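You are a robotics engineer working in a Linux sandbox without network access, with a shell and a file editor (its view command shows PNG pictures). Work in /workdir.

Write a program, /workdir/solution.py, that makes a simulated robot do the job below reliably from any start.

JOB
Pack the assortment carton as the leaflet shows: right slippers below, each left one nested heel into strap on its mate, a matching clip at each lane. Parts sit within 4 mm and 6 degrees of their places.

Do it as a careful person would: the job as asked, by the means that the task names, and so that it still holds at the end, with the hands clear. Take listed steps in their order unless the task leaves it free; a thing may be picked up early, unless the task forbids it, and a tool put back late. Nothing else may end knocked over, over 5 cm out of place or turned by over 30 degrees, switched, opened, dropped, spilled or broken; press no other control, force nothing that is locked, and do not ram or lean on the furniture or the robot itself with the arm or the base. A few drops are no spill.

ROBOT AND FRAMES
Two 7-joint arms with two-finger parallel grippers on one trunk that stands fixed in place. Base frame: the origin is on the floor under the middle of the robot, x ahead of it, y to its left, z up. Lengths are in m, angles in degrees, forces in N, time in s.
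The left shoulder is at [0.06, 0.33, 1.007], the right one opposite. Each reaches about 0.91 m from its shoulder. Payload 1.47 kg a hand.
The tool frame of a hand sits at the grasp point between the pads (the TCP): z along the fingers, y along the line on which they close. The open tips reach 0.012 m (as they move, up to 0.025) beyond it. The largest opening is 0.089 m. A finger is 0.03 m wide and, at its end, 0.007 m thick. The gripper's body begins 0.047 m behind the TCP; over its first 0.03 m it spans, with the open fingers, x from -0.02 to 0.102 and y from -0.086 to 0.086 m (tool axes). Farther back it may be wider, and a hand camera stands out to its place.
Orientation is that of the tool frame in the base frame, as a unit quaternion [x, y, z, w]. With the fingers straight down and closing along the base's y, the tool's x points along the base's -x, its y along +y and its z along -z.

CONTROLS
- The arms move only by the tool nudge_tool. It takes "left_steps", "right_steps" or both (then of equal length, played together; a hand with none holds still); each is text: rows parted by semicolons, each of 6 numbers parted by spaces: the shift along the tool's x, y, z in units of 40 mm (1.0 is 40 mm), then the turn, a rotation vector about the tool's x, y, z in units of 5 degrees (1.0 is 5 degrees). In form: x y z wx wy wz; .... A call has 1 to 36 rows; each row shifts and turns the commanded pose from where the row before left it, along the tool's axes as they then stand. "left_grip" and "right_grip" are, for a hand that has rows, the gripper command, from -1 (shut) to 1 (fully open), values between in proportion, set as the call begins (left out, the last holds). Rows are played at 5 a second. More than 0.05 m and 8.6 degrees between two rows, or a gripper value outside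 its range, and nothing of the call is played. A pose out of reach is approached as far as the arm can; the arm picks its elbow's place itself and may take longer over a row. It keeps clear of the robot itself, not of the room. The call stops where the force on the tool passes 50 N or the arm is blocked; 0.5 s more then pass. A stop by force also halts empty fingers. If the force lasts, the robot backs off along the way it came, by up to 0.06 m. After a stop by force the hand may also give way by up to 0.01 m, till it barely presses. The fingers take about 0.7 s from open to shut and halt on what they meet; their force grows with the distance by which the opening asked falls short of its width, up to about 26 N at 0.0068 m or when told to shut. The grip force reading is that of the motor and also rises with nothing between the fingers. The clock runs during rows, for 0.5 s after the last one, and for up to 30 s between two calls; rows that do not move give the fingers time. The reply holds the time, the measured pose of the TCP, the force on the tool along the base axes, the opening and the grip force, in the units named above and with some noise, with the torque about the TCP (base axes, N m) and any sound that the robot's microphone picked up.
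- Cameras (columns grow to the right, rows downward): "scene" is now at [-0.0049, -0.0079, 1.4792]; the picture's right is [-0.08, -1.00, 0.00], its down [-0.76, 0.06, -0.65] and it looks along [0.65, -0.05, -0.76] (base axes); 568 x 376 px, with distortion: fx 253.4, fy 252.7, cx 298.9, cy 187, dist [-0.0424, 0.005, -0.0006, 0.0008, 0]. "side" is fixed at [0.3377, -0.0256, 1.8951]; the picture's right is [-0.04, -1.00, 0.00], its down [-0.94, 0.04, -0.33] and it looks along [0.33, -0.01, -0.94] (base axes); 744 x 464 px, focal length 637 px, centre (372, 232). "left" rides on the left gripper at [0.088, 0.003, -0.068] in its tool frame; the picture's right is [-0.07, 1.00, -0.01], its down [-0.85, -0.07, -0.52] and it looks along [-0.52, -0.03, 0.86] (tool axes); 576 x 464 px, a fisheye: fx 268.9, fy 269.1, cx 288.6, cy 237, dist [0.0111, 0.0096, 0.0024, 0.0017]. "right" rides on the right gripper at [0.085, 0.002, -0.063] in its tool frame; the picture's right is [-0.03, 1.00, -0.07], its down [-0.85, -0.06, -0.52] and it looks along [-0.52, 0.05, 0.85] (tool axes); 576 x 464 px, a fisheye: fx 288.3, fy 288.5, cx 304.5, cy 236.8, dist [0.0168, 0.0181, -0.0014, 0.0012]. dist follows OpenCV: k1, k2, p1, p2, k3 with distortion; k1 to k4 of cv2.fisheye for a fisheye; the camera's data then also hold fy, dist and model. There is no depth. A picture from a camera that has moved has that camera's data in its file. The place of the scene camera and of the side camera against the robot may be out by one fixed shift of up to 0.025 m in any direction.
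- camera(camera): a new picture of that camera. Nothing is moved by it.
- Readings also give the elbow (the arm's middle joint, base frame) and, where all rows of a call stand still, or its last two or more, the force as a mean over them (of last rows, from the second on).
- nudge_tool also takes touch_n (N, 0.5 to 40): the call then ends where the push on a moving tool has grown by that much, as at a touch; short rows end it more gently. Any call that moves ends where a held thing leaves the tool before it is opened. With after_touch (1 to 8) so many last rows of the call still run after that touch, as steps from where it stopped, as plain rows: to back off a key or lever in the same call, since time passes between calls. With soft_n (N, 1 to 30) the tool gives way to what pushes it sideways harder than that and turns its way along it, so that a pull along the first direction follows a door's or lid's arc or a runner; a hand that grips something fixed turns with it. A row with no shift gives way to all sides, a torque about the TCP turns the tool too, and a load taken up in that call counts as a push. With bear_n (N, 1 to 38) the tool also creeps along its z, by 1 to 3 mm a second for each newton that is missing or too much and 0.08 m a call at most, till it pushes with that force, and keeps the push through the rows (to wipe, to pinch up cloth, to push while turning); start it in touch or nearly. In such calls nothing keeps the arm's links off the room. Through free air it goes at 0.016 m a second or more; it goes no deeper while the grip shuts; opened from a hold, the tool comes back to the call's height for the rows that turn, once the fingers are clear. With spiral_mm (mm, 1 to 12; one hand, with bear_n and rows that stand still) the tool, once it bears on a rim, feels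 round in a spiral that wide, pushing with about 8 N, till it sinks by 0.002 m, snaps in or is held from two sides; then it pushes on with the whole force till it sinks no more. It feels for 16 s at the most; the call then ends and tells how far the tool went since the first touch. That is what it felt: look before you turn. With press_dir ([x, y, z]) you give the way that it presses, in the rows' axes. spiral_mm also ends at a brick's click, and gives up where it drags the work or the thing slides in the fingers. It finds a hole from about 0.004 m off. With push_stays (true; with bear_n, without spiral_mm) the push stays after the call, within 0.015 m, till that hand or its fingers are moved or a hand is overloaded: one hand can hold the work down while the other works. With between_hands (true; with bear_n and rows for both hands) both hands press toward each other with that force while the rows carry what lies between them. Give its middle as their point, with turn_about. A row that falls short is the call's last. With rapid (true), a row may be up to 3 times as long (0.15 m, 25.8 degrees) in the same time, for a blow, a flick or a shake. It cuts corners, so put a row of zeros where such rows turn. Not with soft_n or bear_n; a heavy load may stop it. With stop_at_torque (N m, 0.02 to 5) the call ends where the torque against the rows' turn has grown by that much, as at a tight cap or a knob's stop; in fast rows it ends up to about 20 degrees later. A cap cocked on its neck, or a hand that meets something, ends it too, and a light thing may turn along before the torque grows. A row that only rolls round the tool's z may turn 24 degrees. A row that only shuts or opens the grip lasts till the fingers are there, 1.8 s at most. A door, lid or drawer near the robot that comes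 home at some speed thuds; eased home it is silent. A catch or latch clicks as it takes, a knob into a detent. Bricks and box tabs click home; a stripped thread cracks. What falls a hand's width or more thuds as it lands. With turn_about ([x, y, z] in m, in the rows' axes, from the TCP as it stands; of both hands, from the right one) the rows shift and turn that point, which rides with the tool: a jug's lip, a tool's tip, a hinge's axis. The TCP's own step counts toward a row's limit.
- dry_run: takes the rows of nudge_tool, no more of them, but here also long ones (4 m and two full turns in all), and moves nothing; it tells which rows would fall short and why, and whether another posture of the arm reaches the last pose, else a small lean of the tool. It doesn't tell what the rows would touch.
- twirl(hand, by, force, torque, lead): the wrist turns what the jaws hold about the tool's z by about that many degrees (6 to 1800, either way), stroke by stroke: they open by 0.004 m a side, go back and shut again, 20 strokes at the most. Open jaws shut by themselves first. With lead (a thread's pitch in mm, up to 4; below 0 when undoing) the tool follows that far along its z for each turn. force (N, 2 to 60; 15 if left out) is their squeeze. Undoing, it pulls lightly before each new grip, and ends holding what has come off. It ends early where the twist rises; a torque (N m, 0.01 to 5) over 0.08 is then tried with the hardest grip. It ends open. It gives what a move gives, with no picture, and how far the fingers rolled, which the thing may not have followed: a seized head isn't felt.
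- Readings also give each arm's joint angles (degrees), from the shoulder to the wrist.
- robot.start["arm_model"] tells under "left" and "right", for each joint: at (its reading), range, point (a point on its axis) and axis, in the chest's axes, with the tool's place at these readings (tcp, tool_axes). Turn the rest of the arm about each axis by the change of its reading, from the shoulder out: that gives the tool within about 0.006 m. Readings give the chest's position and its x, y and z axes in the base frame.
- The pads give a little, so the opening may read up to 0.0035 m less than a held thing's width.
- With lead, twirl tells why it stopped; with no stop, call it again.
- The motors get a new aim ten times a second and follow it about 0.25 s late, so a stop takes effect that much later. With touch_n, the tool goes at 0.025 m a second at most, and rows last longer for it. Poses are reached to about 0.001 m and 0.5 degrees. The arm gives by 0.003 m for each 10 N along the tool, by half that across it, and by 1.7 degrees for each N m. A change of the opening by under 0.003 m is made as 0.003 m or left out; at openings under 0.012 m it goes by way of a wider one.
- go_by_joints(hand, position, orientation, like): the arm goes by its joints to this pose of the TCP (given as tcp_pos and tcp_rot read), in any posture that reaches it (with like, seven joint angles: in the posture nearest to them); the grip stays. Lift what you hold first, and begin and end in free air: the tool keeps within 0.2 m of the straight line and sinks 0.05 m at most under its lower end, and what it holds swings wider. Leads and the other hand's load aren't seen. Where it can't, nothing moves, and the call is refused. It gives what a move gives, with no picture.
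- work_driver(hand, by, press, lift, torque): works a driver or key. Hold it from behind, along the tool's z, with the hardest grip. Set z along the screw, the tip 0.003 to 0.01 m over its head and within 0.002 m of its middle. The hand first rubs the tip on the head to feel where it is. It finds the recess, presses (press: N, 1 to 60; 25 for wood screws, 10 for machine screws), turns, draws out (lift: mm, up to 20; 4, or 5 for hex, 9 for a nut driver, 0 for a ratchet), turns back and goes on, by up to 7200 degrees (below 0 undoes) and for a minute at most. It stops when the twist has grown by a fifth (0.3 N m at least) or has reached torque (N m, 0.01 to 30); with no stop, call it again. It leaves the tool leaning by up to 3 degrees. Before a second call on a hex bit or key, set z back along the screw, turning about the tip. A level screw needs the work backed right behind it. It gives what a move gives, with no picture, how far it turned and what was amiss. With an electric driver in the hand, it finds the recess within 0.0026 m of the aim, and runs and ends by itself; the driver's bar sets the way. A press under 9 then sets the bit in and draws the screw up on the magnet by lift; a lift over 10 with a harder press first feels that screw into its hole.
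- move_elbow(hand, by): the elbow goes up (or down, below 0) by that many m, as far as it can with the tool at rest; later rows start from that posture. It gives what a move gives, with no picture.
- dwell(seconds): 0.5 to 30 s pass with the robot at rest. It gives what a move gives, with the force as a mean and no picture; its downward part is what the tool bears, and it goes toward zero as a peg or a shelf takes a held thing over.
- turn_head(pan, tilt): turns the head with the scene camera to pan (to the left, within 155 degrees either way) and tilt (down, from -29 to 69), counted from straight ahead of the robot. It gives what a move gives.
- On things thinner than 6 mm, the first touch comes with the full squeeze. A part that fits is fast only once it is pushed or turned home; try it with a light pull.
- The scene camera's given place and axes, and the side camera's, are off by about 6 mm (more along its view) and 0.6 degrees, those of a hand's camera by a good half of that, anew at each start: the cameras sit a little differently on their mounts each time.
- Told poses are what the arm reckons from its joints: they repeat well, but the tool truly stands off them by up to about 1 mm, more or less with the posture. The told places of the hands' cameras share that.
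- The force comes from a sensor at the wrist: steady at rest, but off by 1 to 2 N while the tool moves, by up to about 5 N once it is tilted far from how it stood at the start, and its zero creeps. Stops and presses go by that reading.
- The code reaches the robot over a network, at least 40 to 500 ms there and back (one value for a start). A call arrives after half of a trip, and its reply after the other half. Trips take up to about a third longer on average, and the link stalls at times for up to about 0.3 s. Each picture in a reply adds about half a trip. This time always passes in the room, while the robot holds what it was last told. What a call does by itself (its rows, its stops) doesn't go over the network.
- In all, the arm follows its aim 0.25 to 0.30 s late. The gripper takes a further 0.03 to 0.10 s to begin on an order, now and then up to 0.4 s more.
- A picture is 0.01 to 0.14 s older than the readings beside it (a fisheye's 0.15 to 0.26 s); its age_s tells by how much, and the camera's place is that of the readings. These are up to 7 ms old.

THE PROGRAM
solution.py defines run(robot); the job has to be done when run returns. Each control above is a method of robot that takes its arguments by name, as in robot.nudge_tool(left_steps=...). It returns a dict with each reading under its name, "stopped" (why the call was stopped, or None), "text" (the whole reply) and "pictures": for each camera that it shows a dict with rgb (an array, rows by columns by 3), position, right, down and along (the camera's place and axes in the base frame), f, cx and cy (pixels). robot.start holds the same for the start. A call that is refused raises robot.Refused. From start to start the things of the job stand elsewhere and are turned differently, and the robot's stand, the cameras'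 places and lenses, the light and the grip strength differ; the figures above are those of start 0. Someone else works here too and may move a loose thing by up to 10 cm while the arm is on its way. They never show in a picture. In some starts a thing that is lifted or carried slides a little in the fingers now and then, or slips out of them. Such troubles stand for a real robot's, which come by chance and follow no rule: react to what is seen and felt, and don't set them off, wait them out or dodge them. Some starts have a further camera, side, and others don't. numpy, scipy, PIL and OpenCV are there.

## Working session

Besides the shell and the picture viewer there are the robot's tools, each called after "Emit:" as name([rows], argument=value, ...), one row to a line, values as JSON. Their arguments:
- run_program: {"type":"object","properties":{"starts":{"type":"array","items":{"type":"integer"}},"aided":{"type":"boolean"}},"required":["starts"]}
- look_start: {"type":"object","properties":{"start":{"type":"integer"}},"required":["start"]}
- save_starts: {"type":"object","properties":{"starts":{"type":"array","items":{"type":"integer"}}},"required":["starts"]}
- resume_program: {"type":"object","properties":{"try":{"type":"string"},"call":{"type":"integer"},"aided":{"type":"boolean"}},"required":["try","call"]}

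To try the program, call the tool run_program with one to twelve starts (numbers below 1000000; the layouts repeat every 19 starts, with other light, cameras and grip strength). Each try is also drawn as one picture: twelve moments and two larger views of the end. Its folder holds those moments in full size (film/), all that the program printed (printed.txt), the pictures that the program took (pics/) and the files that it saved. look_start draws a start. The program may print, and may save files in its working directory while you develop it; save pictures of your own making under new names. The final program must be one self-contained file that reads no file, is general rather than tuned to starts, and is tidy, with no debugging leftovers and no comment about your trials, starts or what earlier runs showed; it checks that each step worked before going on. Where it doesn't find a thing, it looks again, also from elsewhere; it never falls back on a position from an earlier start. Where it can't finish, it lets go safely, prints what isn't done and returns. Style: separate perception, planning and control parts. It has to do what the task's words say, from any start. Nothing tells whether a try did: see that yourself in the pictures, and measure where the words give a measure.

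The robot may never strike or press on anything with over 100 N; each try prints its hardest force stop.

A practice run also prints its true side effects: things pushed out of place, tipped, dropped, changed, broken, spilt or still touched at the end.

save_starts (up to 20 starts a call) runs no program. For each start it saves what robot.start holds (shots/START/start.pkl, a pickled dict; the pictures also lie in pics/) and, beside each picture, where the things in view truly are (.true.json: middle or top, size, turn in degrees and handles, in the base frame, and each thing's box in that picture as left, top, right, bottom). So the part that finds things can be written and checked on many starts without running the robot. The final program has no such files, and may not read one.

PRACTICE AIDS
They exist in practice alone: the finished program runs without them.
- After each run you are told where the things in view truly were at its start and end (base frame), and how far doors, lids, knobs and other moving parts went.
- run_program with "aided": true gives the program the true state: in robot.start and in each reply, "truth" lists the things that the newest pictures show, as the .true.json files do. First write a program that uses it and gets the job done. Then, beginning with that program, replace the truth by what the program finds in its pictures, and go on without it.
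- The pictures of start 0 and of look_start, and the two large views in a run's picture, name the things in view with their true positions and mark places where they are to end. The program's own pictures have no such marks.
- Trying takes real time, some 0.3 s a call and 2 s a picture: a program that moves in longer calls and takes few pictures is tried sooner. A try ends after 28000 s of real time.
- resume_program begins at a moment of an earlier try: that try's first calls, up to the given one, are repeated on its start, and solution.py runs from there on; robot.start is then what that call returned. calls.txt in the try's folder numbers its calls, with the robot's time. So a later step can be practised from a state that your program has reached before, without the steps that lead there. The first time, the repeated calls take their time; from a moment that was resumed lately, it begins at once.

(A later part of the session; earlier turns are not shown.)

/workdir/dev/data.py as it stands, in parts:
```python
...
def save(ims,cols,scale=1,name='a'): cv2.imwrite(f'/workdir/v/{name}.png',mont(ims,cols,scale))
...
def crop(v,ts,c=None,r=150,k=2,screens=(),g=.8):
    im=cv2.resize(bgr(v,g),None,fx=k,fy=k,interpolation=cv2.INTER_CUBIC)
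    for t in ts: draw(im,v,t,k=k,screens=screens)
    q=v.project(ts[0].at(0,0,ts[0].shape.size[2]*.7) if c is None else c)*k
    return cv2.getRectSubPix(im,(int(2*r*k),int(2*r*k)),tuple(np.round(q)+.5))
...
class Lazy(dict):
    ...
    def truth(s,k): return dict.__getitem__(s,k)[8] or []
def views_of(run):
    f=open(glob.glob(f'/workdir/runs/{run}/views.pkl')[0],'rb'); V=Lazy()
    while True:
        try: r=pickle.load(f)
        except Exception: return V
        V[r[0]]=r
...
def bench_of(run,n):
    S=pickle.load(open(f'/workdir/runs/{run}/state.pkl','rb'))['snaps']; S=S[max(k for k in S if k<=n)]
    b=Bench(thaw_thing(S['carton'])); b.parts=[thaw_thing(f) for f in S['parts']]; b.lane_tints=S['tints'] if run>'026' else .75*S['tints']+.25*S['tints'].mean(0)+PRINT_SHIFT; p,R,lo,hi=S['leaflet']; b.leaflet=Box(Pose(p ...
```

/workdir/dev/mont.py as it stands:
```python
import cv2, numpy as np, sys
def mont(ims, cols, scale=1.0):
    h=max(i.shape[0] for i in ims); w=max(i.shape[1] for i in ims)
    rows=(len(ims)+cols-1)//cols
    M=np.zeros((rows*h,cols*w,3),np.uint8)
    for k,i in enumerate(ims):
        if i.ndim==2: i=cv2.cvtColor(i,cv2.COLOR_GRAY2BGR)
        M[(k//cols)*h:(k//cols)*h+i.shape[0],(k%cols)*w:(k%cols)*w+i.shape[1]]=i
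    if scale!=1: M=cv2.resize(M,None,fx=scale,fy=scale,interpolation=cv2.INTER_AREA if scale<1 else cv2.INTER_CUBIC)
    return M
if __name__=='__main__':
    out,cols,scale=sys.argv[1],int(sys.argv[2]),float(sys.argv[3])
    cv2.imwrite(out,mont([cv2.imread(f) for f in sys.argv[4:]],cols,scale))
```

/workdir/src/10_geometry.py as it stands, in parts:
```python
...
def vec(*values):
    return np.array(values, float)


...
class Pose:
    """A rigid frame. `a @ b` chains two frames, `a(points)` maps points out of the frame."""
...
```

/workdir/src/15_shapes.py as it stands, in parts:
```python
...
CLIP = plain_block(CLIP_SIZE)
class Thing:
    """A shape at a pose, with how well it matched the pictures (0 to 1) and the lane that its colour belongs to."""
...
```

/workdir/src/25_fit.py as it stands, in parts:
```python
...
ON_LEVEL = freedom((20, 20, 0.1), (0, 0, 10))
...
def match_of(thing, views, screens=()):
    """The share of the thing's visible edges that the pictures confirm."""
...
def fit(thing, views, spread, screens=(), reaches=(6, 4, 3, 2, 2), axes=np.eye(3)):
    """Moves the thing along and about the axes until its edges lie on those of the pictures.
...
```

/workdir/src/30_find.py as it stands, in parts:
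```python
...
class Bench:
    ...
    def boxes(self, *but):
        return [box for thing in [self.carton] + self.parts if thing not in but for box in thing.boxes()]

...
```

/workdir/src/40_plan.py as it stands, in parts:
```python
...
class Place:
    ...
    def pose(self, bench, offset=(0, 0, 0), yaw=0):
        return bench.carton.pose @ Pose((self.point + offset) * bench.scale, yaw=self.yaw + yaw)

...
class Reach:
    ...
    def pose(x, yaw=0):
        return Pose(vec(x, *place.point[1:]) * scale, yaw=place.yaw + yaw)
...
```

Emit:
run_program(starts=[1,2,4,19,102,104,105,107], aided=true)

```text
start 1: the program ran to its end; ended at 2327 s after 930 calls; force stops 0; side effects: none; picture: runs/032_start1/film.png
truly, at the start (base frame, m): slotted end piece middle [0.679, -0.256, 0.758], turned -7.0 degrees; slotted end piece middle [0.637, -0.324, 0.758], turned -14.0 degrees; card divider middle [0.747, 0.161, 0.769], turned 173.0 degrees; card divider middle [0.744, 0.135, 0.769], turned 173.0 degrees; card divider middle [0.741, 0.109, 0.769], turned 173.0 degrees; small pink right-foot slipper middle [0.795, -0.506, 0.758], turned 138.0 degrees; small pink left-foot slipper middle [0.773, 0.315, 0.758], turned 174.0 degrees; pink size clip middle [0.616, -0.371, 0.748], turned 175.0 degrees; small green right-foot slipper middle [0.873, 0.26, 0.758], turned -45.0 degrees; small green left-foot slipper middle [0.682, -0.48, 0.758], turned 8.0 degrees; green size clip middle [0.679, -0.375, 0.748], turned 143.0 degrees; small blue right-foot slipper middle [0.693, 0.35, 0.758], turned 6.0 degrees; small blue left-foot slipper middle [0.603, -0.472, 0.758], turned -178.0 degrees; blue size clip middle [0.871, -0.282, 0.748],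 turned 20.0 degrees; small white right-foot slipper middle [0.592, 0.278, 0.758], turned 175.0 degrees; small white left-foot slipper middle [0.521, -0.452, 0.758], turned 6.0 degrees
truly, at the end (base frame, m): slotted end piece middle [0.81, -0.081, 0.762], turned -95.0 degrees; slotted end piece middle [0.557, -0.057, 0.762], turned 85.0 degrees; card divider middle [0.691, 0.003, 0.768], turned 175.0 degrees; card divider middle [0.685, -0.069, 0.768], turned 175.0 degrees; card divider middle [0.678, -0.141, 0.768], turned 175.0 degrees; small pink right-foot slipper middle [0.725, 0.036, 0.762], turned -94.0 degrees; small pink left-foot slipper middle [0.662, 0.042, 0.779], turned 84.0 degrees; pink size clip middle [0.558, 0.051, 0.799], turned -96.0 degrees; small green right-foot slipper middle [0.717, -0.035, 0.762], turned -91.0 degrees; small green left-foot slipper middle [0.656, -0.028, 0.779], turned 84.0 degrees; green size clip middle [0.551, -0.019, 0.799], turned 85.0 degrees; small blue right-foot slipper middle [0.71, -0.108, 0.762], turned -95.0 degrees; small blue left-foot slipper middle [0.65, -0.101, 0.779], turned 84.0 degrees; blue size clip middle [0.545, -0.092, 0.799], turned 84.0 degrees; small white right-foot slipper middle [0.703, -0.179, 0.762], turned -95.0 degrees; small white left-foot slipper middle [0.642, -0.174, 0.779], turned 85.0 degrees
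The carton is packed.

start 2: the program ran to its end; ended at 1291 s after 603 calls; force stops 0; side effects: none; picture: runs/032_start2/film.png
truly, at the start (base frame, m): slotted end piece middle [0.664, -0.294, 0.763], turned -6.0 degrees; slotted end piece middle [0.669, -0.353, 0.763], turned -6.0 degrees; card divider middle [0.734, 0.141, 0.774], turned 172.0 degrees; card divider middle [0.73, 0.114, 0.774], turned 172.0 degrees; card divider middle [0.711, 0.069, 0.769], turned 175.0 degrees; small pink right-foot slipper middle [0.507, -0.512, 0.763], turned -17.0 degrees; small pink left-foot slipper middle [0.774, 0.267, 0.763], turned -178.0 degrees; pink size clip middle [0.769, -0.398, 0.752], turned 11.0 degrees; small green right-foot slipper middle [0.706, -0.503, 0.763], turned 173.0 degrees; small green left-foot slipper middle [0.585, 0.276, 0.763], turned -14.0 degrees; green size clip middle [0.567, -0.396, 0.752], turned -20.0 degrees; small blue right-foot slipper middle [0.599, -0.505, 0.763], turned -179.0 degrees; small blue left-foot slipper middle [0.684, 0.285, 0.763], turned 171.0 degrees; blue size clip middle [0.619, -0.402, 0.752], turned -174.0 degrees; small white right-foot slipper middle [0.925, -0.391, 0.763], turned -33.0 degrees; small white left-foot slipper middle [0.88, 0.245, 0.763], turned 13.0 degrees
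truly, at the end (base frame, m): slotted end piece middle [0.827, -0.126, 0.767], turned -96.0 degrees; slotted end piece middle [0.563, -0.097, 0.767], turned 84.0 degrees; card divider middle [0.702, -0.036, 0.773], turned 174.0 degrees; card divider middle [0.695, -0.111, 0.773], turned 174.0 degrees; card divider middle [0.687, -0.186, 0.773], turned 174.0 degrees; small pink right-foot slipper middle [0.741, -0.001, 0.767], turned -94.0 degrees; small pink left-foot slipper middle [0.676, 0.005, 0.785], turned 83.0 degrees; pink size clip middle [0.565, 0.018, 0.806], turned 84.0 degrees; small green right-foot slipper middle [0.732, -0.077, 0.767], turned -93.0 degrees; small green left-foot slipper middle [0.666, -0.069, 0.785], turned 83.0 degrees; green size clip middle [0.557, -0.058, 0.806], turned 84.0 degrees; small blue right-foot slipper middle [0.721, -0.153, 0.767], turned -95.0 degrees; small blue left-foot slipper middle [0.659, -0.144, 0.785], turned 82.0 degrees; blue size clip middle [0.549, -0.135, 0.806], turned -97.0 degrees; small white right-foot slipper middle [0.715, -0.228, 0.767], turned -96.0 degrees; small white left-foot slipper middle [0.651, -0.219, 0.785], turned 83.0 degrees
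The carton is packed.

start 4: the program ran to its end; ended at 2307 s after 865 calls; force stops 0; side effects: none; picture: runs/032_start4/film.png
truly, at the start (base frame, m): slotted end piece middle [0.666, -0.21, 0.768], turned 0.0 degrees; slotted end piece middle [0.658, -0.27, 0.768], turned 0.0 degrees; card divider middle [0.711, 0.243, 0.778], turned -166.0 degrees; card divider middle [0.718, 0.218, 0.778], turned -166.0 degrees; card divider middle [0.724, 0.192, 0.778], turned -166.0 degrees; small pink right-foot slipper middle [0.75, 0.373, 0.768], turned 166.0 degrees; small pink left-foot slipper middle [0.557, 0.359, 0.768], turned 12.0 degrees; pink size clip middle [0.553, -0.309, 0.757], turned 2.0 degrees; small green right-foot slipper middle [0.894, -0.395, 0.768], turned 25.0 degrees; small green left-foot slipper middle [0.766, -0.438, 0.768], turned -21.0 degrees; green size clip middle [0.648, -0.324, 0.757], turned 6.0 degrees; small blue right-foot slipper middle [0.929, 0.38, 0.768], turned 170.0 degrees; small blue left-foot slipper middle [0.556, -0.463, 0.768], turned 6.0 degrees; blue size clip middle [0.79, -0.336, 0.757], turned 29.0 degrees; small white right-foot slipper middle [0.655, -0.441, 0.768], turned 6.0 degrees; small white left-foot slipper middle [0.643, 0.372, 0.768], turned -14.0 degrees
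truly, at the end (base frame, m): slotted end piece middle [0.821, -0.026, 0.772], turned -90.0 degrees; slotted end piece middle [0.566, -0.027, 0.772], turned 90.0 degrees; card divider middle [0.694, 0.047, 0.777], turned -180.0 degrees; card divider middle [0.694, -0.027, 0.777], turned -180.0 degrees; card divider middle [0.693, -0.099, 0.777], turned -180.0 degrees; small pink right-foot slipper middle [0.725, 0.083, 0.772], turned -85.0 degrees; small pink left-foot slipper middle [0.662, 0.082, 0.788], turned 90.0 degrees; pink size clip middle [0.556, 0.082, 0.809], turned 91.0 degrees; small green right-foot slipper middle [0.726, 0.011, 0.772], turned -87.0 degrees; small green left-foot slipper middle [0.662, 0.009, 0.788], turned 90.0 degrees; green size clip middle [0.557, 0.01, 0.809], turned 91.0 degrees; small blue right-foot slipper middle [0.725, -0.063, 0.772], turned -89.0 degrees; small blue left-foot slipper middle [0.664, -0.063, 0.788], turned 91.0 degrees; blue size clip middle [0.557, -0.064, 0.809], turned 91.0 degrees; small white right-foot slipper middle [0.725, -0.137, 0.772], turned -88.0 degrees; small white left-foot slipper middle [0.665, -0.137, 0.788], turned 91.0 degrees
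The carton is packed.

start 19: the program ran to its end; ended at 3385 s after 1420 calls; force stops 0; side effects: none; picture: runs/032_start19/film.png
truly, at the start (base frame, m): slotted end piece middle [0.682, -0.245, 0.759], turned -1.0 degrees; slotted end piece middle [0.679, -0.291, 0.759], turned 3.0 degrees; card divider middle [0.717, 0.208, 0.77], turned 170.0 degrees; card divider middle [0.712, 0.182, 0.77], turned 170.0 degrees; card divider middle [0.707, 0.156, 0.77], turned 170.0 degrees; small pink right-foot slipper middle [0.841, 0.352, 0.759], turned 7.0 degrees; small pink left-foot slipper middle [0.743, 0.322, 0.759], turned 169.0 degrees; pink size clip middle [0.712, -0.343, 0.749], turned 15.0 degrees; small green right-foot slipper middle [0.831, -0.468, 0.759], turned 14.0 degrees; small green left-foot slipper middle [0.665, 0.34, 0.759], turned -1.0 degrees; green size clip middle [0.519, -0.34, 0.749], turned -4.0 degrees; small blue right-foot slipper middle [0.723, -0.505, 0.759], turned 178.0 degrees; small blue left-foot slipper middle [0.567, 0.353, 0.759], turned -17.0 degrees; blue size clip middle [0.767, -0.336, 0.749], turned 2.0 degrees; small white right-foot slipper middle [0.633, -0.444, 0.759], turned -12.0 degrees; small white left-foot slipper middle [0.538, -0.449, 0.759], turned -23.0 degrees
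truly, at the end (base frame, m): slotted end piece middle [0.816, -0.052, 0.769], turned -92.0 degrees; slotted end piece middle [0.559, -0.046, 0.769], turned 89.0 degrees; card divider middle [0.689, 0.025, 0.772], turned 179.0 degrees; card divider middle [0.688, -0.048, 0.774], turned 179.0 degrees; card divider middle [0.686, -0.122, 0.777], turned 179.0 degrees; small pink right-foot slipper middle [0.723, 0.059, 0.765], turned -90.0 degrees; small pink left-foot slipper middle [0.743, 0.322, 0.759], turned 169.0 degrees; pink size clip middle [0.771, -0.393, 0.749], turned -10.0 degrees; small green right-foot slipper middle [0.719, -0.012, 0.767], turned -91.0 degrees; small green left-foot slipper middle [0.665, 0.34, 0.759], turned -1.0 degrees; green size clip middle [0.519, -0.34, 0.749], turned -4.0 degrees; small blue right-foot slipper middle [0.665, -0.087, 0.77], turned -91.0 degrees; small blue left-foot slipper middle [0.567, 0.353, 0.759], turned -17.0 degrees; blue size clip middle [0.767, -0.336, 0.749], turned 2.0 degrees; small white right-foot slipper middle [0.661, -0.155, 0.773], turned -95.0 degrees; small white left-foot slipper middle [0.538, -0.449, 0.759], turned -23.0 degrees
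Stopped: practice cut short.
Not in place: right slipper of lane 3, right slipper of lane 4, left slipper of lane 1, left slipper of lane 2, left slipper of lane 3, left slipper of lane 4, clip of lane 1, clip of lane 2, clip of lane 3, clip of lane 4.

start 102: the program ran to its end; ended at 2147 s after 934 calls; force stops 0; side effects: none; picture: runs/032_start102/film.png
truly, at the start (base frame, m): slotted end piece middle [0.684, -0.249, 0.759], turned -9.0 degrees; slotted end piece middle [0.649, -0.288, 0.759], turned -6.0 degrees; card divider middle [0.713, 0.207, 0.769], turned 170.0 degrees; card divider middle [0.708, 0.18, 0.769], turned 170.0 degrees; card divider middle [0.704, 0.153, 0.769], turned 170.0 degrees; small pink right-foot slipper middle [0.855, -0.492, 0.759], turned -176.0 degrees; small pink left-foot slipper middle [0.525, -0.489, 0.759], turned 162.0 degrees; pink size clip middle [0.711, -0.377, 0.748], turned 20.0 degrees; small green right-foot slipper middle [0.557, 0.354, 0.759], turned 179.0 degrees; small green left-foot slipper middle [0.722, -0.48, 0.759], turned -6.0 degrees; green size clip middle [0.847, -0.315, 0.748], turned -131.0 degrees; small blue right-foot slipper middle [0.906, 0.341, 0.759], turned -174.0 degrees; small blue left-foot slipper middle [0.763, 0.349, 0.759], turned -24.0 degrees; blue size clip middle [0.516, -0.351, 0.748], turned 165.0 degrees; small white right-foot slipper middle [0.637, -0.463, 0.759], turned -9.0 degrees; small white left-foot slipper middle [0.667, 0.34, 0.759], turned -5.0 degrees
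truly, at the end (base frame, m): slotted end piece middle [0.814, -0.063, 0.763], turned -93.0 degrees; slotted end piece middle [0.55, -0.049, 0.763], turned 87.0 degrees; card divider middle [0.687, 0.018, 0.768], turned 177.0 degrees; card divider middle [0.681, -0.056, 0.768], turned 177.0 degrees; card divider middle [0.678, -0.131, 0.768], turned 177.0 degrees; small pink right-foot slipper middle [0.72, 0.055, 0.763], turned -91.0 degrees; small pink left-foot slipper middle [0.655, 0.059, 0.78], turned 86.0 degrees; pink size clip middle [0.546, 0.064, 0.802], turned 87.0 degrees; small green right-foot slipper middle [0.717, -0.02, 0.763], turned -93.0 degrees; small green left-foot slipper middle [0.652, -0.015, 0.78], turned 86.0 degrees; green size clip middle [0.542, -0.011, 0.802], turned 87.0 degrees; small blue right-foot slipper middle [0.71, -0.094, 0.763], turned -89.0 degrees; small blue left-foot slipper middle [0.646, -0.092, 0.78], turned 87.0 degrees; blue size clip middle [0.538, -0.087, 0.802], turned -93.0 degrees; small white right-foot slipper middle [0.707, -0.17, 0.763], turned -93.0 degrees; small white left-foot slipper middle [0.644, -0.166, 0.78], turned 87.0 degrees
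The carton is packed.

start 104: the program ran to its end; ended at 1681 s after 655 calls; force stops 0; side effects: none; picture: runs/032_start104/film.png
truly, at the start (base frame, m): slotted end piece middle [0.642, -0.237, 0.761], turned -8.0 degrees; slotted end piece middle [0.634, -0.296, 0.761], turned -4.0 degrees; card divider middle [0.758, 0.197, 0.771], turned -176.0 degrees; card divider middle [0.76, 0.171, 0.771], turned -176.0 degrees; card divider middle [0.762, 0.145, 0.771], turned -176.0 degrees; small pink right-foot slipper middle [0.548, -0.484, 0.761], turned 164.0 degrees; small pink left-foot slipper middle [0.738, -0.468, 0.761], turned -13.0 degrees; pink size clip middle [0.634, -0.33, 0.751], turned 172.0 degrees; small green right-foot slipper middle [0.896, -0.336, 0.761], turned 18.0 degrees; small green left-foot slipper middle [0.551, 0.325, 0.761], turned -172.0 degrees; green size clip middle [0.692, -0.354, 0.751], turned 19.0 degrees; small blue right-foot slipper middle [0.722, 0.313, 0.761], turned -10.0 degrees; small blue left-foot slipper middle [0.638, -0.435, 0.761], turned 2.0 degrees; blue size clip middle [0.573, -0.335, 0.751], turned 174.0 degrees; small white right-foot slipper middle [0.86, 0.362, 0.761], turned 4.0 degrees; small white left-foot slipper middle [0.634, 0.316, 0.761], turned 16.0 degrees
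truly, at the end (base frame, m): slotted end piece middle [0.809, -0.048, 0.765], turned -91.0 degrees; slotted end piece middle [0.556, -0.044, 0.765], turned 89.0 degrees; card divider middle [0.684, 0.026, 0.77], turned 179.0 degrees; card divider middle [0.682, -0.045, 0.77], turned 179.0 degrees; card divider middle [0.682, -0.118, 0.77], turned 179.0 degrees; small pink right-foot slipper middle [0.715, 0.061, 0.765], turned -90.0 degrees; small pink left-foot slipper middle [0.654, 0.064, 0.782], turned 87.0 degrees; pink size clip middle [0.548, 0.066, 0.802], turned -91.0 degrees; small green right-foot slipper middle [0.714, -0.009, 0.765], turned -90.0 degrees; small green left-foot slipper middle [0.652, -0.008, 0.782], turned 89.0 degrees; green size clip middle [0.547, -0.007, 0.802], turned 89.0 degrees; small blue right-foot slipper middle [0.713, -0.081, 0.765], turned -89.0 degrees; small blue left-foot slipper middle [0.651, -0.079, 0.782], turned 88.0 degrees; blue size clip middle [0.546, -0.08, 0.802], turned -91.0 degrees; small white right-foot slipper middle [0.71, -0.155, 0.765], turned -90.0 degrees; small white left-foot slipper middle [0.651, -0.152, 0.782], turned 87.0 degrees
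The carton is packed.

start 105: the program ran to its end; ended at 2137 s after 841 calls; force stops 0; side effects: none; picture: runs/032_start105/film.png
truly, at the start (base frame, m): slotted end piece middle [0.682, -0.271, 0.756], turned 3.0 degrees; slotted end piece middle [0.69, -0.314, 0.756], turned -2.0 degrees; card divider middle [0.715, 0.186, 0.767], turned 164.0 degrees; card divider middle [0.708, 0.16, 0.767], turned 164.0 degrees; card divider middle [0.7, 0.135, 0.767], turned 164.0 degrees; small pink right-foot slipper middle [0.601, 0.36, 0.756], turned 1.0 degrees; small pink left-foot slipper middle [0.795, 0.278, 0.756], turned -174.0 degrees; pink size clip middle [0.725, -0.364, 0.746], turned -179.0 degrees; small green right-foot slipper middle [0.911, -0.448, 0.756], turned 0.0 degrees; small green left-foot slipper middle [0.761, -0.473, 0.756], turned 5.0 degrees; green size clip middle [0.668, -0.396, 0.746], turned 24.0 degrees; small blue right-foot slipper middle [0.878, 0.287, 0.756], turned 180.0 degrees; small blue left-foot slipper middle [0.545, -0.516, 0.756], turned 7.0 degrees; blue size clip middle [0.605, -0.363, 0.746], turned -36.0 degrees; small white right-foot slipper middle [0.648, -0.51, 0.756], turned -24.0 degrees; small white left-foot slipper middle [0.675, 0.313, 0.756], turned -16.0 degrees
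truly, at the end (base frame, m): slotted end piece middle [0.831, -0.085, 0.76], turned -94.0 degrees; slotted end piece middle [0.575, -0.067, 0.76], turned 86.0 degrees; card divider middle [0.708, -0.003, 0.766], turned 176.0 degrees; card divider middle [0.703, -0.076, 0.766], turned 176.0 degrees; card divider middle [0.698, -0.148, 0.766], turned 176.0 degrees; small pink right-foot slipper middle [0.741, 0.033, 0.76], turned -92.0 degrees; small pink left-foot slipper middle [0.678, 0.035, 0.777], turned 86.0 degrees; pink size clip middle [0.573, 0.044, 0.798], turned -94.0 degrees; small green right-foot slipper middle [0.737, -0.039, 0.76], turned -91.0 degrees; small green left-foot slipper middle [0.674, -0.036, 0.777], turned 86.0 degrees; green size clip middle [0.568, -0.029, 0.798], turned 86.0 degrees; small blue right-foot slipper middle [0.733, -0.113, 0.76], turned -94.0 degrees; small blue left-foot slipper middle [0.67, -0.108, 0.777], turned 85.0 degrees; blue size clip middle [0.563, -0.101, 0.798], turned 87.0 degrees; small white right-foot slipper middle [0.726, -0.186, 0.76], turned -92.0 degrees; small white left-foot slipper middle [0.663, -0.182, 0.777], turned 86.0 degrees
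The carton is packed.

start 107: the program ran to its end; ended at 4533 s after 1674 calls; force stops 0; side effects: none; picture: runs/032_start107/film.png
truly, at the start (base frame, m): slotted end piece middle [0.687, -0.179, 0.766], turned 5.0 degrees; slotted end piece middle [0.727, -0.216, 0.766], turned 1.0 degrees; card divider middle [0.633, 0.277, 0.776], turned -180.0 degrees; card divider middle [0.654, 0.251, 0.776], turned -180.0 degrees; card divider middle [0.654, 0.225, 0.776], turned -180.0 degrees; small pink right-foot slipper middle [0.59, -0.376, 0.766], turned -179.0 degrees; small pink left-foot slipper middle [0.542, 0.436, 0.766], turned -149.0 degrees; pink size clip middle [0.892, -0.185, 0.756], turned -2.0 degrees; small green right-foot slipper middle [0.891, -0.332, 0.766], turned 6.0 degrees; small green left-foot slipper middle [0.834, 0.454, 0.766], turned -165.0 degrees; green size clip middle [0.622, -0.28, 0.756], turned -5.0 degrees; small blue right-foot slipper middle [0.675, -0.378, 0.766], turned -171.0 degrees; small blue left-foot slipper middle [0.774, -0.369, 0.766], turned 3.0 degrees; blue size clip middle [0.731, -0.273, 0.756], turned -25.0 degrees; small white right-foot slipper middle [0.641, 0.41, 0.766], turned 178.0 degrees; small white left-foot slipper middle [0.747, 0.416, 0.766], turned -180.0 degrees
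truly, at the end (base frame, m): slotted end piece middle [0.828, 0.048, 0.77], turned -87.0 degrees; slotted end piece middle [0.572, 0.033, 0.77], turned 93.0 degrees; card divider middle [0.696, 0.113, 0.776], turned -177.0 degrees; card divider middle [0.701, 0.041, 0.776], turned -177.0 degrees; card divider middle [0.705, -0.032, 0.776], turned -177.0 degrees; small pink right-foot slipper middle [0.724, 0.149, 0.77], turned -88.0 degrees; small pink left-foot slipper middle [0.663, 0.147, 0.787], turned 93.0 degrees; pink size clip middle [0.558, 0.121, 0.808], turned 93.0 degrees; small green right-foot slipper middle [0.731, 0.08, 0.77], turned -85.0 degrees; small green left-foot slipper middle [0.667, 0.074, 0.787], turned 93.0 degrees; green size clip middle [0.561, 0.068, 0.808], turned 93.0 degrees; small blue right-foot slipper middle [0.734, 0.007, 0.77], turned -84.0 degrees; small blue left-foot slipper middle [0.671, 0.005, 0.787], turned 93.0 degrees; blue size clip middle [0.565, -0.002, 0.808], turned 94.0 degrees; small white right-foot slipper middle [0.736, -0.067, 0.77], turned -86.0 degrees; small white left-foot slipper middle [0.676, -0.069, 0.787], turned 93.0 degrees
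Stopped: practice cut short.
Not in place: clip of lane 1, clip of lane 4.
```

```bash
cd /workdir; ./sm 2>&1 | cut -c1-170 | head -90
```

```text
# 1 930|2326 OK 0.78 real 2581s slides 7 | 128 RD part slipped out of fi; 744 C2 part slipped out of fi; 867 C3 part slipped out of fi 
# 2 603|1291 OK 0.72 real 1502s slides 4 | 517 C1 part slipped out of fi 
# 4 865|2306 OK 0.73 real 2431s slides 9 | 623 C1 part slipped out of fi; 660 C2 part slipped out of fi+ 
# 19 1420|3385 FAIL 127.16 real 3963s slides 23 | 228 R2 part slipped out of fi+; 273 R2 fingers met on their w++; 319 R3 fingers met on their w; 348 R3 part met on its w
# 102 934|2146 OK 0.67 real 2496s slides 5 | 518 C1 part slipped out of fi; 546 C2 part slipped out of fi; 752 R1 part slipped out of fi 
# 104 655|1680 OK 0.57 real 1769s slides 2 | 327 R4 part slipped out of fi; 536 C1 part slipped out of fi; 609 C4 part slipped out of fi 
# 105 841|2136 OK 0.84 real 2294s slides 2 | 535 C1 part slipped out of fi; 576 C2 part slipped out of fi; 614 C4 part slipped out of fi 
# 107 1674|4533 FAIL 24.75 real 4454s slides 3 | 531 L4 part slipped out of fi; 597 C1 part slipped out of fi; 1138 C2 part slipped out of fi; 1194 C4 part slipped out of
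```

```bash
cd /workdir; ./seg 032_start19 210 480 160 | head -120
```

```text
218|440 track right-pink 0.72 [0.2 -0.4 -0 ] t0 T[-0.1 -1.5 0.2] y0.4 t0
218|440 at [-0.4 -0.2 -0 ] 1.2
218|440 == right slipper 2
218|440 carry right put_slipper lean 10 w76 gcost 10 cost 44 [-60 -43 61] 0 t0
221|450 track right-green 0.76 [0.7 0.2 -0 ] t0 T[0.2 -0.6 0.3] y0.5 t0
225|460 grip w64.7/5 [4 72 -24 43 15 54 -22] twist 21 slack 12
227|466 STOP r16 LEFT w62.0 [0 -0.1 -0.1] [46 40 -37 84 9 55 10]
228|467 TROUBLE the part has slipped out of the fingers
228|467 == right slipper 2
234|480 cands right-green
0.74 [21 -225 23] t2 T[-0.6 0.2 0.6] y0.3 t0
0.53 [19 -225 -4] t175 T[1 -0.3 -27.5] y179.9 t0
0.38 [15 -232 26] t17 T[-5.4 -6.3 -4.9] y-177.1 t0
243|514 cands right-green
0.72 [20 -225 23] t1 T[-0.1 0.4 0 ] y0.1 t0
0.50 [17 -225 -3] t163 T[4.1 0.4 -26.4] y179.7 t0
0.37 [12 -230 22] t24 T[-8.9 -4.4 -2.8] y-179.0 t0
243|514 confirm right-green 0.69 [21 -225 23] [0 -0 1] y6 T[-0.2 0.4 0.6] y0.2 t0 [37 6 35 22]
243|514 == right slipper 2
243|514 carry right put_slipper lean 0 w76 gcost 2 cost 223 [-60 -43 61] 0 t0
245|537 track right-green 0.75 [-0.2 0.2 0 ] t0 T[-0.1 0.2 0.6] y0.1 t0
248|544 felt [0.5 0.1 -3.1] [0 0 0] 1 True
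250|550 grip w67.2/10 [28 51 -22 79 10 54 3] twist -4 slack 76
252|553 TROUBLE the part has slipped out of the fingers
253|554 == right slipper 2
259|568 track right-white 0.67 [-0 1 0] t0 T[-0.6 -0.5 0.3] y-0.0 t0
259|568 track clip-pink 0.22 [-5.4 3 0 ] t0 T[52.4 -63.1 0.8] y-22.4 t0
259|568 track clip-blue 0.71 [-0 1 -0] t0 T[0.2 0.3 0.8] y0.2 t0
259|568 cands right-green
0.76 [36 -276 24] t1 T[0.2 -0.5 -0.5] y0.1 t0
0.53 [39 -276 -2] t163 T[-4.5 -0 -25.3] y179.4 t0
0.43 [28 -280 25] t18 T[-6.7 -3.6 -4.4] y-178.0 t0
267|599 cands right-green
0.76 [36 -277 22] t2 T[-0.5 0.1 0.8] y0.1 t0
0.50 [35 -276 -3] t176 T[0.9 0.1 -26.6] y-179.9 t0
0.39 [31 -279 23] t5 T[-4.6 -2.9 0.3] y-179.8 t0
267|599 confirm right-green 0.74 [36 -277 23] [-0 -0 1] y-5 T[0.1 0.3 0.6] y0.2 t0 [38 7 36 23]
267|599 == right slipper 2
267|599 carry right put_slipper lean 0 w52 gcost 2 cost 16 [-31 37 14] -90 t8
269|621 track right-green 0.76 [-0.1 0.3 0 ] t0 T[0.2 -0 0.6] y0.1 t0
273|629 felt [-0 0.1 -5.9] [0.1 0.2 -0.1] 2 True
273|629 TROUBLE the fingers met something on their way down
274|631 == right slipper 2
280|644 track right-white 0.75 [0 -0.5 0 ] t0 T[-0.6 -0.1 0.3] y-0.0 t0
280|644 track right-blue 0.62 [-0 0.1 0 ] t0 T[0.3 -2.3 0.3] y0.2 t0
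280|644 track clip-blue 0.75 [-0.1 -0.6 -0 ] t0 T[0.3 0.8 0.8] y-0.3 t0
280|644 cands right-green
0.80 [36 -277 23] t0 T[-0.1 0.2 0.1] y0.1 t0
0.52 [42 -277 -0] t149 T[-6.9 0.8 -23.2] y179.6 t0
0.41 [34 -280 24] t5 T[-2.2 -3.6 -0.4] y179.9 t0
288|676 cands right-green
0.76 [36 -277 22] t2 T[-0.6 0.3 0.8] y0.1 t0
0.50 [35 -276 -3] t176 T[1 0.1 -26.6] y-180.0 t0
0.38 [32 -279 23] t2 T[-3.9 -2.9 0.6] y-179.8 t0
288|676 confirm right-green 0.75 [36 -277 23] [-0 -0 1] y-5 T[-0.1 0.3 0.6] y0.1 t0 [38 7 36 23]
288|676 == right slipper 2
288|676 carry right put_slipper lean 10 w52 gcost 15 cost 47 [-60 -43 61] 0 t0
290|700 track right-green 0.73 [0.1 0.5 0 ] t0 T[-0.2 -0.2 0.6] y0.1 t0
293|707 felt [2 0.7 -9.7] [0.1 -0.2 -0.1] 1 True
293|707 TROUBLE the fingers met something on their way down
294|709 == right slipper 2
300|722 track right-white 0.72 [-0 -0.1 -0 ] t0 T[-0.6 -0 0.3] y0.0 t0
300|722 track right-blue 0.65 [0.2 0.1 -0 ] t0 T[0 -2.3 0.3] y0.0 t0
300|722 track clip-blue 0.74 [-0.2 -0.2 -0 ] t0 T[0.5 1 0.8] y0.3 t0
300|722 cands right-green
0.81 [36 -277 23] t0 T[-0 0.4 0.6] y0.1 t0
0.55 [38 -277 -3] t167 T[-3.8 1 -26.2] y179.9 t0
0.44 [31 -279 23] t5 T[-4.5 -2.8 0.1] y-179.9 t0
308|754 cands right-green
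0.78 [36 -277 22] t2 T[-0.3 0.3 0.7] y0.1 t0
0.49 [35 -277 -4] t177 T[0.6 0.4 -26.8] y-179.9 t0
0.39 [30 -279 22] t8 T[-5.5 -3.3 0.1] y-179.8 t0
308|754 confirm right-green 0.77 [36 -277 23] [-0 -0 1] y-5 T[0.1 0.3 0.7] y0.2 t0 [38 7 36 23]
308|754 == right slipper 2
308|754 carry right put_slipper lean 20 w52 gcost 30 cost 62 [-60 -43 61] 0 t0
310|778 track right-green 0.69 [0.8 0.5 0 ] t0 T[-0.7 -0.2 0.6] y0.1 t0
313|785 felt [4 0.2 -11.2] [-0.1 0 -0.4] 1 True
313|785 TROUBLE the fingers met something on their way down
314|787 == right slipper 3
314|787 carry right put_slipper lean 0 w52 gcost 2 cost 7 [-20 -37 9] -90 t4
316|790 track right-blue 0.75 [-0.1 0.4 -0 ] t0 T[0.2 -2.8 0.3] y0.1 t0
319|796 felt [0.4 0.3 -29.1] [-0 -0.2 -0 ] 1 True
319|796 TROUBLE the fingers met something on their way down
320|798 == right slipper 3
326|810 track right-white 0.78 [-0 -1.1 -0 ] t0 T[-0.6 1 0.3] y0.0 t0
326|810 cands right-blue
0.70 [32 -516 23] t1 T[0.2 -2.5 0.2] y0.4 t0
0.67 [-43 -400 22] t0X T[93.3 -97.4 0.5] y-170.9 t0
0.52 [30 -517 -0] t171 T[-2 -2.6 -23.5] y-179.9 t0
335|844 cands right-blue
0.74 [31 -516 23] t1 T[-0.1 -2.6 0.1] y0.7 t0
0.73 [-42 -401 23] t1X T[92.3 -97.7 -1.6] y-171.1 t0
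0.46 [33 -517 -2] t176 T[0.2 -2.8 -25 ] y-179.9 t0
335|844 confirm right-blue 0.72 [32 -516 23] [-0 -0 1] y176 T[0 -2.7 0.6] y0.7 t0 [47 35 9 33]
335|844 == right slipper 3
335|844 carry right put_slipper lean 0 w52 gcost 2 cost 7 [-20 -37 9] -90 t4
337|865 track right-blue 0.74 [0.2 0.2 0 ] t0 T[-0.2 -2.9 0.6] y0.5 t0
339|871 felt [-0 -0.8 -1.9] [0.2 -0 0.2] 0 False
341|875 grip w42.8/6 [-20 65 -12 48 22 73 -29] twist 18 slack 16
345|884 load right-blue w42.4/6 assumed T[-1.4 -1.1 2 ] y1.0 t2 own t4
345|884 seen m0.79 [0 2.2 -0.4] [-5.4 0 -0 ] T[-1.4 -3.5 2.1] y1.0 t2 own t2
348|888 felt [0.9 0.6 -51.8] [0.2 -0.3 -0.2] 1 True
348|888 TROUBLE the part met something on its way down
351|900 felt [0.2 -1.1 -3.2] [-0.1 0.1 -0.1] 1 False
354|906 == right slipper 3
360|921 track right-white 0.79 [0.2 -0.1 0 ] t0 T[-0.8 1.2 0.3] y-0.0 t0
360|921 cands right-blue
0.75 [34 -517 24] t1 T[-0.3 -2.1 -0.7] y0.3 t0
0.68 [-42 -401 24] t1X T[96.1 -98.8 -1.8] y-171.0 t0
0.50 [37 -517 -3] t171 T[1.6 -2 -25.9] y179.7 t0
368|954 cands right-blue
0.73 [34 -517 23] t1 T[-0.2 -2 -0.1] y0.5 t0
0.73 [-42 -401 23] t1X T[95.6 -98.9 -2.2] y-171.1 t0
0.45 [39 -518 -2] t163 T[3.2 -2.6 -25.1] y-180.0 t0
368|954 confirm right-blue 0.71 [34 -517 23] [-0 -0 1] y177 T[-0.2 -2.1 0.6] y0.4 t0 [47 35 9 33]
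368|954 == right slipper 3
368|954 carry right put_slipper lean 5 w52 gcost 7 cost 10 [-30 -37 4] -90 t0
370|974 track right-blue 0.74 [-0.2 0 0 ] t0 T[-0 -2.1 0.6] y0.4 t0
373|980 felt [-0 -1 -0.7] [-0.3 -0.2 0 ] 1 False
375|985 grip w42.8/6 [-18 60 -14 59 26 64 -32] twist 18 slack 33Exception ignored on flushing sys.stdout:
BrokenPipeError: [Errno 32] Broken pipe
```

```bash
cd /workdir; ./seg 032_start107 585 760 160 | head -90
```

```text
585|1178 present piece 0.72
585|1178 present piece 0.55
585|1178 present divider 0.32
585|1178 present divider 0.15
585|1178 track divider 0.83 [1.5 1.5 -0 ] t0 T[0.6 -0 0.7] y-0.7 t0
585|1178 track right-green 0.68 [-0.1 0.3 -0 ] t0 T[-0 -0.6 0.1] y0.5 t0
585|1178 track right-pink 0.66 [-1 -0.3 -0 ] t0 T[0 0.5 0.1] y1.9 t0
585|1178 track left-pink 0.72 [-1 0.1 -0 ] t0 T[0.7 -1.6 0.3] y-0.5 t0
585|1178 track left-green 0.71 [0 -0.3 -0 ] t0 T[0.8 -0.8 0.3] y-0.1 t0
585|1178 == clip 1
588|1185 carry right put_clip lean 35 w10 gcost 35 cost 37 [-136 108 52] -90 t0
590|1188 track clip-pink 0.83 [-1 0.4 0 ] t0 T[-0.5 -1.6 0.3] y-0.4 t0
593|1196 grip w9.9/26 [10 74 3 44 -19 28 25] twist -11 slack 12
595|1205 SABOTAGE clip-pink [558 119 839]
597|1207 TROUBLE the part has slipped out of the fingers
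598|1209 == clip 1
607|1232 cands clip-pink
0.64 [-140 90 65] t178X T[1.4 2.2 -0.7] y0.6 t0
0.64 [-140 90 64] t4 T[1.9 -2 1.8] y1.1 t0
0.59 [-141 91 67] t0 T[-0.7 2.8 -1.4] y-0.9 t0
615|1256 cands clip-pink
0.61 [-140 91 63] t1 T[0.8 -1.6 3.1] y-0.3 t0
0.59 [-140 91 63] t179X T[0.8 1.7 -2.9] y0.4 t0
0.45 [-139 87 59] t89X T[6.6 -1 -4.6] y-62.2 t0
615|1256 votes [] [0.04, 0.03, 0.01, 0.23, 0.32, 0.05]
615|1256 confirm clip-pink 0.44 [-140 91 65] [0 -0 1] y92 T[0.8 -2.4 0.6] y1.5 t0 [15 51 57 35]
623|1286 cands clip-pink
0.44 [-139 89 65] t0 T[2.3 -0.7 0.6] y-2.6 t0
0.43 [-140 85 89] t88 T[22.8 -0.9 -7.7] y28.6 t0
0.40 [-188 47 65] t0 T[62.6 -21.5 0.5] y29.0 t0
631|1313 cands clip-pink
0.66 [-140 90 63] t1 T[1.4 -1.6 2.4] y-0.2 t0
0.44 [-69 96 27] t30X T[-60.3 15.9 47.6] y-86.4 t0
0.41 [-141 86 59] t88X T[-6.6 2.7 -5.5] y59.8 t0
631|1313 votes [] [1.41, 0.99, 0.03, 1.26, 1.28, 0.01]
631|1313 confirm clip-pink 0.34 [-9 74 65] [-0 0 1] y4 T[-127.4 18.1 0.6] y89.2 t0 [33 46 69 41]
637|1337 cands clip-pink
0.63 [-140 89 62] t3 T[1.9 -1.3 3.5] y-0.6 t0
0.58 [-140 89 62] t177X T[1.8 1.4 -3.3] y-0.8 t0
0.53 [-142 92 63] t84 T[-3.5 3.7 0.9] y57.6 t0
645|1362 cands clip-pink
0.56 [-139 91 63] t178X T[0.9 0.9 -2.3] y3.8 t0
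0.55 [-139 91 63] t1 T[0.6 -1.4 2.2] y0.8 t0
0.44 [-140 95 59] t91X T[-6.1 1.5 3 ] y-20.9 t0
645|1362 votes [] [0.28, 0.02, 0.15, 0.06, 0.14, 0.04]
645|1362 confirm clip-pink 0.51 [-139 91 65] [-0 -0 1] y88 T[1 -0.7 0.6] y5.1 t0 [15 51 57 35]
654|1390 cands clip-pink
0.61 [-140 91 63] t1 T[0.3 -2.3 2.5] y-0.4 t0
0.44 [-143 97 59] t119 T[-9.3 3.4 1.3] y-16.6 t0
0.44 [-143 97 58] t119 T[9.5 -3.4 1.2] y-16.7 t0
662|1415 cands clip-pink
0.41 [-44 -2 45] t78X T[-7.2 96.5 -90.1] y31.2 t0
0.40 [-49 -3 47] t33 T[-80.6 97.3 25.9] y-83.2 t0
0.39 [-15 -143 40] t33 T[-47.4 233.9 108.4] y77.6 t0
673|1447 cands clip-pink
0.66 [-140 91 62] t0 T[0.3 -2 3.8] y-0.1 t0
0.49 [-53 -2 47] t33 T[-73.5 100.1 21.1] y-85.9 t0
0.45 [-140 95 68] t128X T[-0.5 1.7 4.4] y3.0 t0
673|1447 votes [] [0.29, 0.94, 0.57, 0.06]
673|1447 confirm clip-pink 0.52 [-54 -2 46] [0.4 0.3 0.8] y-3 T[-76.7 97.2 21.4] y-84.4 t0 [29 28 55 28]
683|1474 cands clip-pink
0.37 [-104 -60 65] t0 T[148.2 39.3 0.6] y1.8 t0
0.36 [-108 -121 65] t0 T[208.8 31.4 0.6] y-0.1 t0
0.33 [-101 -0 65] t0 T[91.4 34 0.5] y-2.3 t0
693|1506 cands clip-pink
0.58 [-140 91 63] t1 T[0.7 -1.9 2.7] y-0.4 t0
0.56 [-140 90 63] t179X T[1.2 1.9 -2.6] y-0.1 t0
0.47 [-127 -33 13] t0X T[122.9 9.2 52.3] y-1.3 t0
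693|1506 votes [] [0.07, 0.08, 0.09, 0.0, 0.02, 0.19, 0.28]
693|1506 confirm clip-pink 0.46 [-140 90 65] [0 -0 1] y94 T[1.3 -2.1 0.6] y-0.9 t0 [14 50 57 35]
693|1506 votes [] []
693|1506 confirm clip-pink 0.05 [-31 5 10] [-0 -0 1] y-1 T[-113.1 75.7 54.4] y-85.5 t0 [10 38 52 26]
693|1506 votes [] [0.15, 0.88]
693|1506 confirm clip-pink 0.36 [-117 31 17] [0 0 -1] y91 T[59.1 -22.6 -48.3] y1.6 t0 [34 50 73 45]
702|1533 cands clip-pink
0.43 [13 235 13] t0X T[-143.6 -146.2 52.3] y-88.5 t0
0.43 [-87 190 8] t63X T[-48.1 4.8 113.4] y-88.3 t0
0.42 [-82 239 13] t0X T[-51.8 -146.4 52.3] y-89.0 t0
708|1554 cands clip-pink
0.51 [14 172 18] t165X T[-156.3 75.4 -25.6] y89.2 t0
0.51 [14 172 18] t15X T[-155.9 -75.6 27.8] y89.5 t0
0.45 [-41 71 65] t0 T[-93.3 28.9 0.6] y84.2 t0
717|1580 cands clip-pink
0.59 [-140 90 63] t1 T[1 -2 2.8] y-0.3 t0
0.55 [-140 90 63] t180X T[1.1 2.1 -3.1] y0.2 t0
0.48 [-44 69 65] t0 T[-92.5 24.7 0.6] y88.0 t0
717|1580 votes [] [1.46, 1.49, 0.33, 1.03, 0.04]
717|1580 confirm clip-pink 0.50 [-44 70 65] [-0.1 0.1 1 ] y5 T[-91.3 23.5 -9.2] y87.8 t0 [29 21 49 23]
725|1610 cands clip-pink
0.51 [-137 88 65] t0 T[3.3 1 0.6] y-0.3 t0
```

```bash
cd /workdir/dev; python - <<'E'
from data import *
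run='032_start107'; V=views_of(run); ims=[]
for n in (615,645):
    b=bench_of(run,n-1); ks=[k for k in sorted(V) if k<=n][-4:]; vs=[V[k] for k in ks]
    t=[t for k in ks for t in V.truth(k) if 'pink size' in t['name']][0]; c=Thing(CLIP,Pose(vec(*t['centre'])*1e3-Z*13,yaw=t['yaw']),b.scale)
    print(match_of(c,vs,b.boxes()),match_of(c,vs),[round(match_of(c,[v],b.boxes()),2) for v in vs],[np.round(fit(c,[v],ON_LEVEL,b.boxes())[0].pose.p-c.pose.p,1) for v in vs])
    ims+=[crop(v,[c],c.middle,45,4,b.boxes()) for v in vs]
save(ims,4)
E
cd ..; ./seg 032_start107 1130 1300 160 | head -70
```

```text
0.45204307737433486 0.450308281258513 [np.float64(0.28), np.float64(0.15), np.float64(0.48), np.float64(0.81)] [array([-3.1, -0.8, -0. ]), array([-2. , -1.8, -0. ]), array([ 0.3, -1.5, -0. ]), array([ 0.1,  0.7, -0. ])]
0.44435631221651206 0.44431627983688454 [np.float64(0.4), np.float64(0.21), np.float64(0.49), np.float64(0.58)] [array([-2.6, -0.4, -0. ]), array([-1.9, -1.1, -0. ]), array([ 0.4, -1.3, -0. ]), array([ 0.6,  0.1, -0. ])]
1130|2869 cands clip-pink
0.51 [12 -321 13] t0X T[323.1 -287.6 52.3] y-62.1 t0
0.26 [-44 -342 65] t0 T[184.8 -396.6 0.5] y-77.9 t0
0.25 [177 -583 66] t73 T[-339 613.6 -216.7] y-42.1 t0
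1130|2869 == clip 2
1130|2869 carry right put_clip lean 0 w10 gcost 0 cost 0 [-136 36 52] -90 t0
1132|2879 track clip-green 0.85 [-0.2 -0.1 -0 ] t0 T[-0.2 -0.7 0.3] y-1.2 t0
1135|2887 grip w9.9/26 [-8 33 15 105 -13 43 17] twist -9 slack 161
1136|2892 SABOTAGE clip-green [569 -41 840]
1138|2894 TROUBLE the part has slipped out of the fingers
1139|2896 == clip 2
1145|2911 cands clip-green
0.64 [-139 -68 64] t4 T[1.7 0.7 2 ] y0.5 t0
0.60 [-139 -68 64] t178X T[2.2 -0.5 -1.5] y-0.5 t0
0.56 [-139 -64 67] t89X T[-1.2 0.9 1.5] y33.0 t0
1153|2935 cands clip-green
0.70 [-139 -67 66] t2 T[0.7 0.7 0.1] y0.0 t0
0.65 [-139 -68 66] t179X T[2 -0.7 -0.1] y-0.2 t0
0.54 [-138 -71 62] t88X T[3.3 -1 5.1] y56.7 t0
1153|2935 votes [] [0.0, 0.05, 0.0, 0.02]
1153|2935 confirm clip-green 0.68 [-139 -67 65] [-0 -0 1] y93 T[0.5 0.5 0.5] y-0.2 t0 [37 7 39 21]
1153|2935 == clip 2
1156|2952 carry right put_clip lean 0 w10 gcost 10 cost 10 [-136 36 52] 90 t0
1158|2956 track clip-green 0.77 [-1.2 0.3 0 ] t0 T[1.8 0.2 0.5] y0.0 t0
1161|2964 grip w9.6/26 [10 32 24 98 -16 53 -53] twist 63 slack 134
1163|2966 load clip-green w9.6/26 assumed T[2 0.9 0.5] y-0.2 t0 own t0
1165|2971 felt [-0.1 0.5 -3.7] [-0 0.2 0.1] 0 False
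1171|2981 track clip-green 0.90 [-0.3 -0.1 -0 ] t0 T[0.8 0.7 0.6] y-0.6 t0
1171|2981 at [0.1 -0.3 -0 ] 0.2
1171|2981 == clip 3
1171|2981 carry right put_clip lean 0 w10 gcost 0 cost 0 [-136 -36 52] -90 t0
1173|2985 track clip-blue 0.84 [-0.5 -0.7 -0 ] t0 T[0 -0.7 0.3] y-0.6 t0
1176|2993 grip w9.9/26 [7 53 -3 70 3 57 28] twist -29 slack 52
1178|2999 load clip-blue w9.6/26 assumed T[-2 -1.1 -0.3] y-0.2 t0 own t0
1180|3004 felt [1.3 0.4 -3.7] [-0.1 0.2 -0.4] 0 False
1186|3014 track clip-blue 0.90 [-2 0.2 -0 ] t0 T[-1.3 -0.7 0.6] y-0.1 t0
1186|3014 at [0.2 2.1 -0 ] 0.7
1186|3014 == clip 4
1186|3014 carry right put_clip lean 0 w10 gcost 0 cost 0 [-136 -108 52] -90 t0
1188|3018 track clip-white 0.84 [-0.5 -0.2 0 ] t0 -
1191|3026 grip w9.6/26 [8 41 -2 91 2 48 15] twist -16 slack 109
1192|3028 SABOTAGE clip-white [652 -236 841]
1194|3030 TROUBLE the part has slipped out of the fingers
1195|3032 == clip 4
1201|3045 cands clip-white
0.62 [-62 -288 2] t97 -
0.61 [-62 -288 2] t97 -
0.61 [-62 -288 2] t83 -
1209|3073 cands clip-white
0.69 [-214 -417 65] t0 -
0.58 [-63 -287 6] t90 -
0.58 [-63 -287 6] t90 -
1209|3073 votes [0.14, 0.22, 0.06] [0.29, 0.17, 0.03]
1209|3073 confirm clip-white 0.58 [-64 -289 5] [-0 -1 -0] y178 - [18 21 29 3]
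1209|3073 votes [0.29, 0.17, 0.03] [0.14, 0.22, 0.06]
1209|3073 confirm clip-white 0.58 [-64 -289 5] [-0 1 -0] y-2 - [18 21 29 3]
1217|3100 cands clip-white
0.63 [-139 -35 65] t0X -
0.44 [-133 -157 20] t19 -
0.42 [-128 -157 19] t68 -
1217|3100 votes [0.03] [0.03, 0.23, 0.03, 0.08]
1217|3100 confirm clip-white 0.59 [-132 -157 17] [-0.4 -0.1 -0.9] y7 - [17 21 30 3]
1217|3100 votes [0.01, 0.22, 0.05] [0.05, 0.04, 0.29, 0.1]
1217|3100 confirm clip-white 0.61 [-127 -157 17] [-0.9 -0.1 -0.4] y23 - [18 20 29 2]
1217|3100 == clip 4
1221|3116 carry right rake lean 62 w0 gcost 75 cost 357 [-39 -205 21] 19 t112
1223|3141 track clip-white 0.66 [2.7 0.3 -6.7] t112 -
1226|3147 felt [31 0.3 -16.5] [-0.1 0.1 0.1] 1 True
1227|3148 == clip 4
1234|3165 cands clip-white
```

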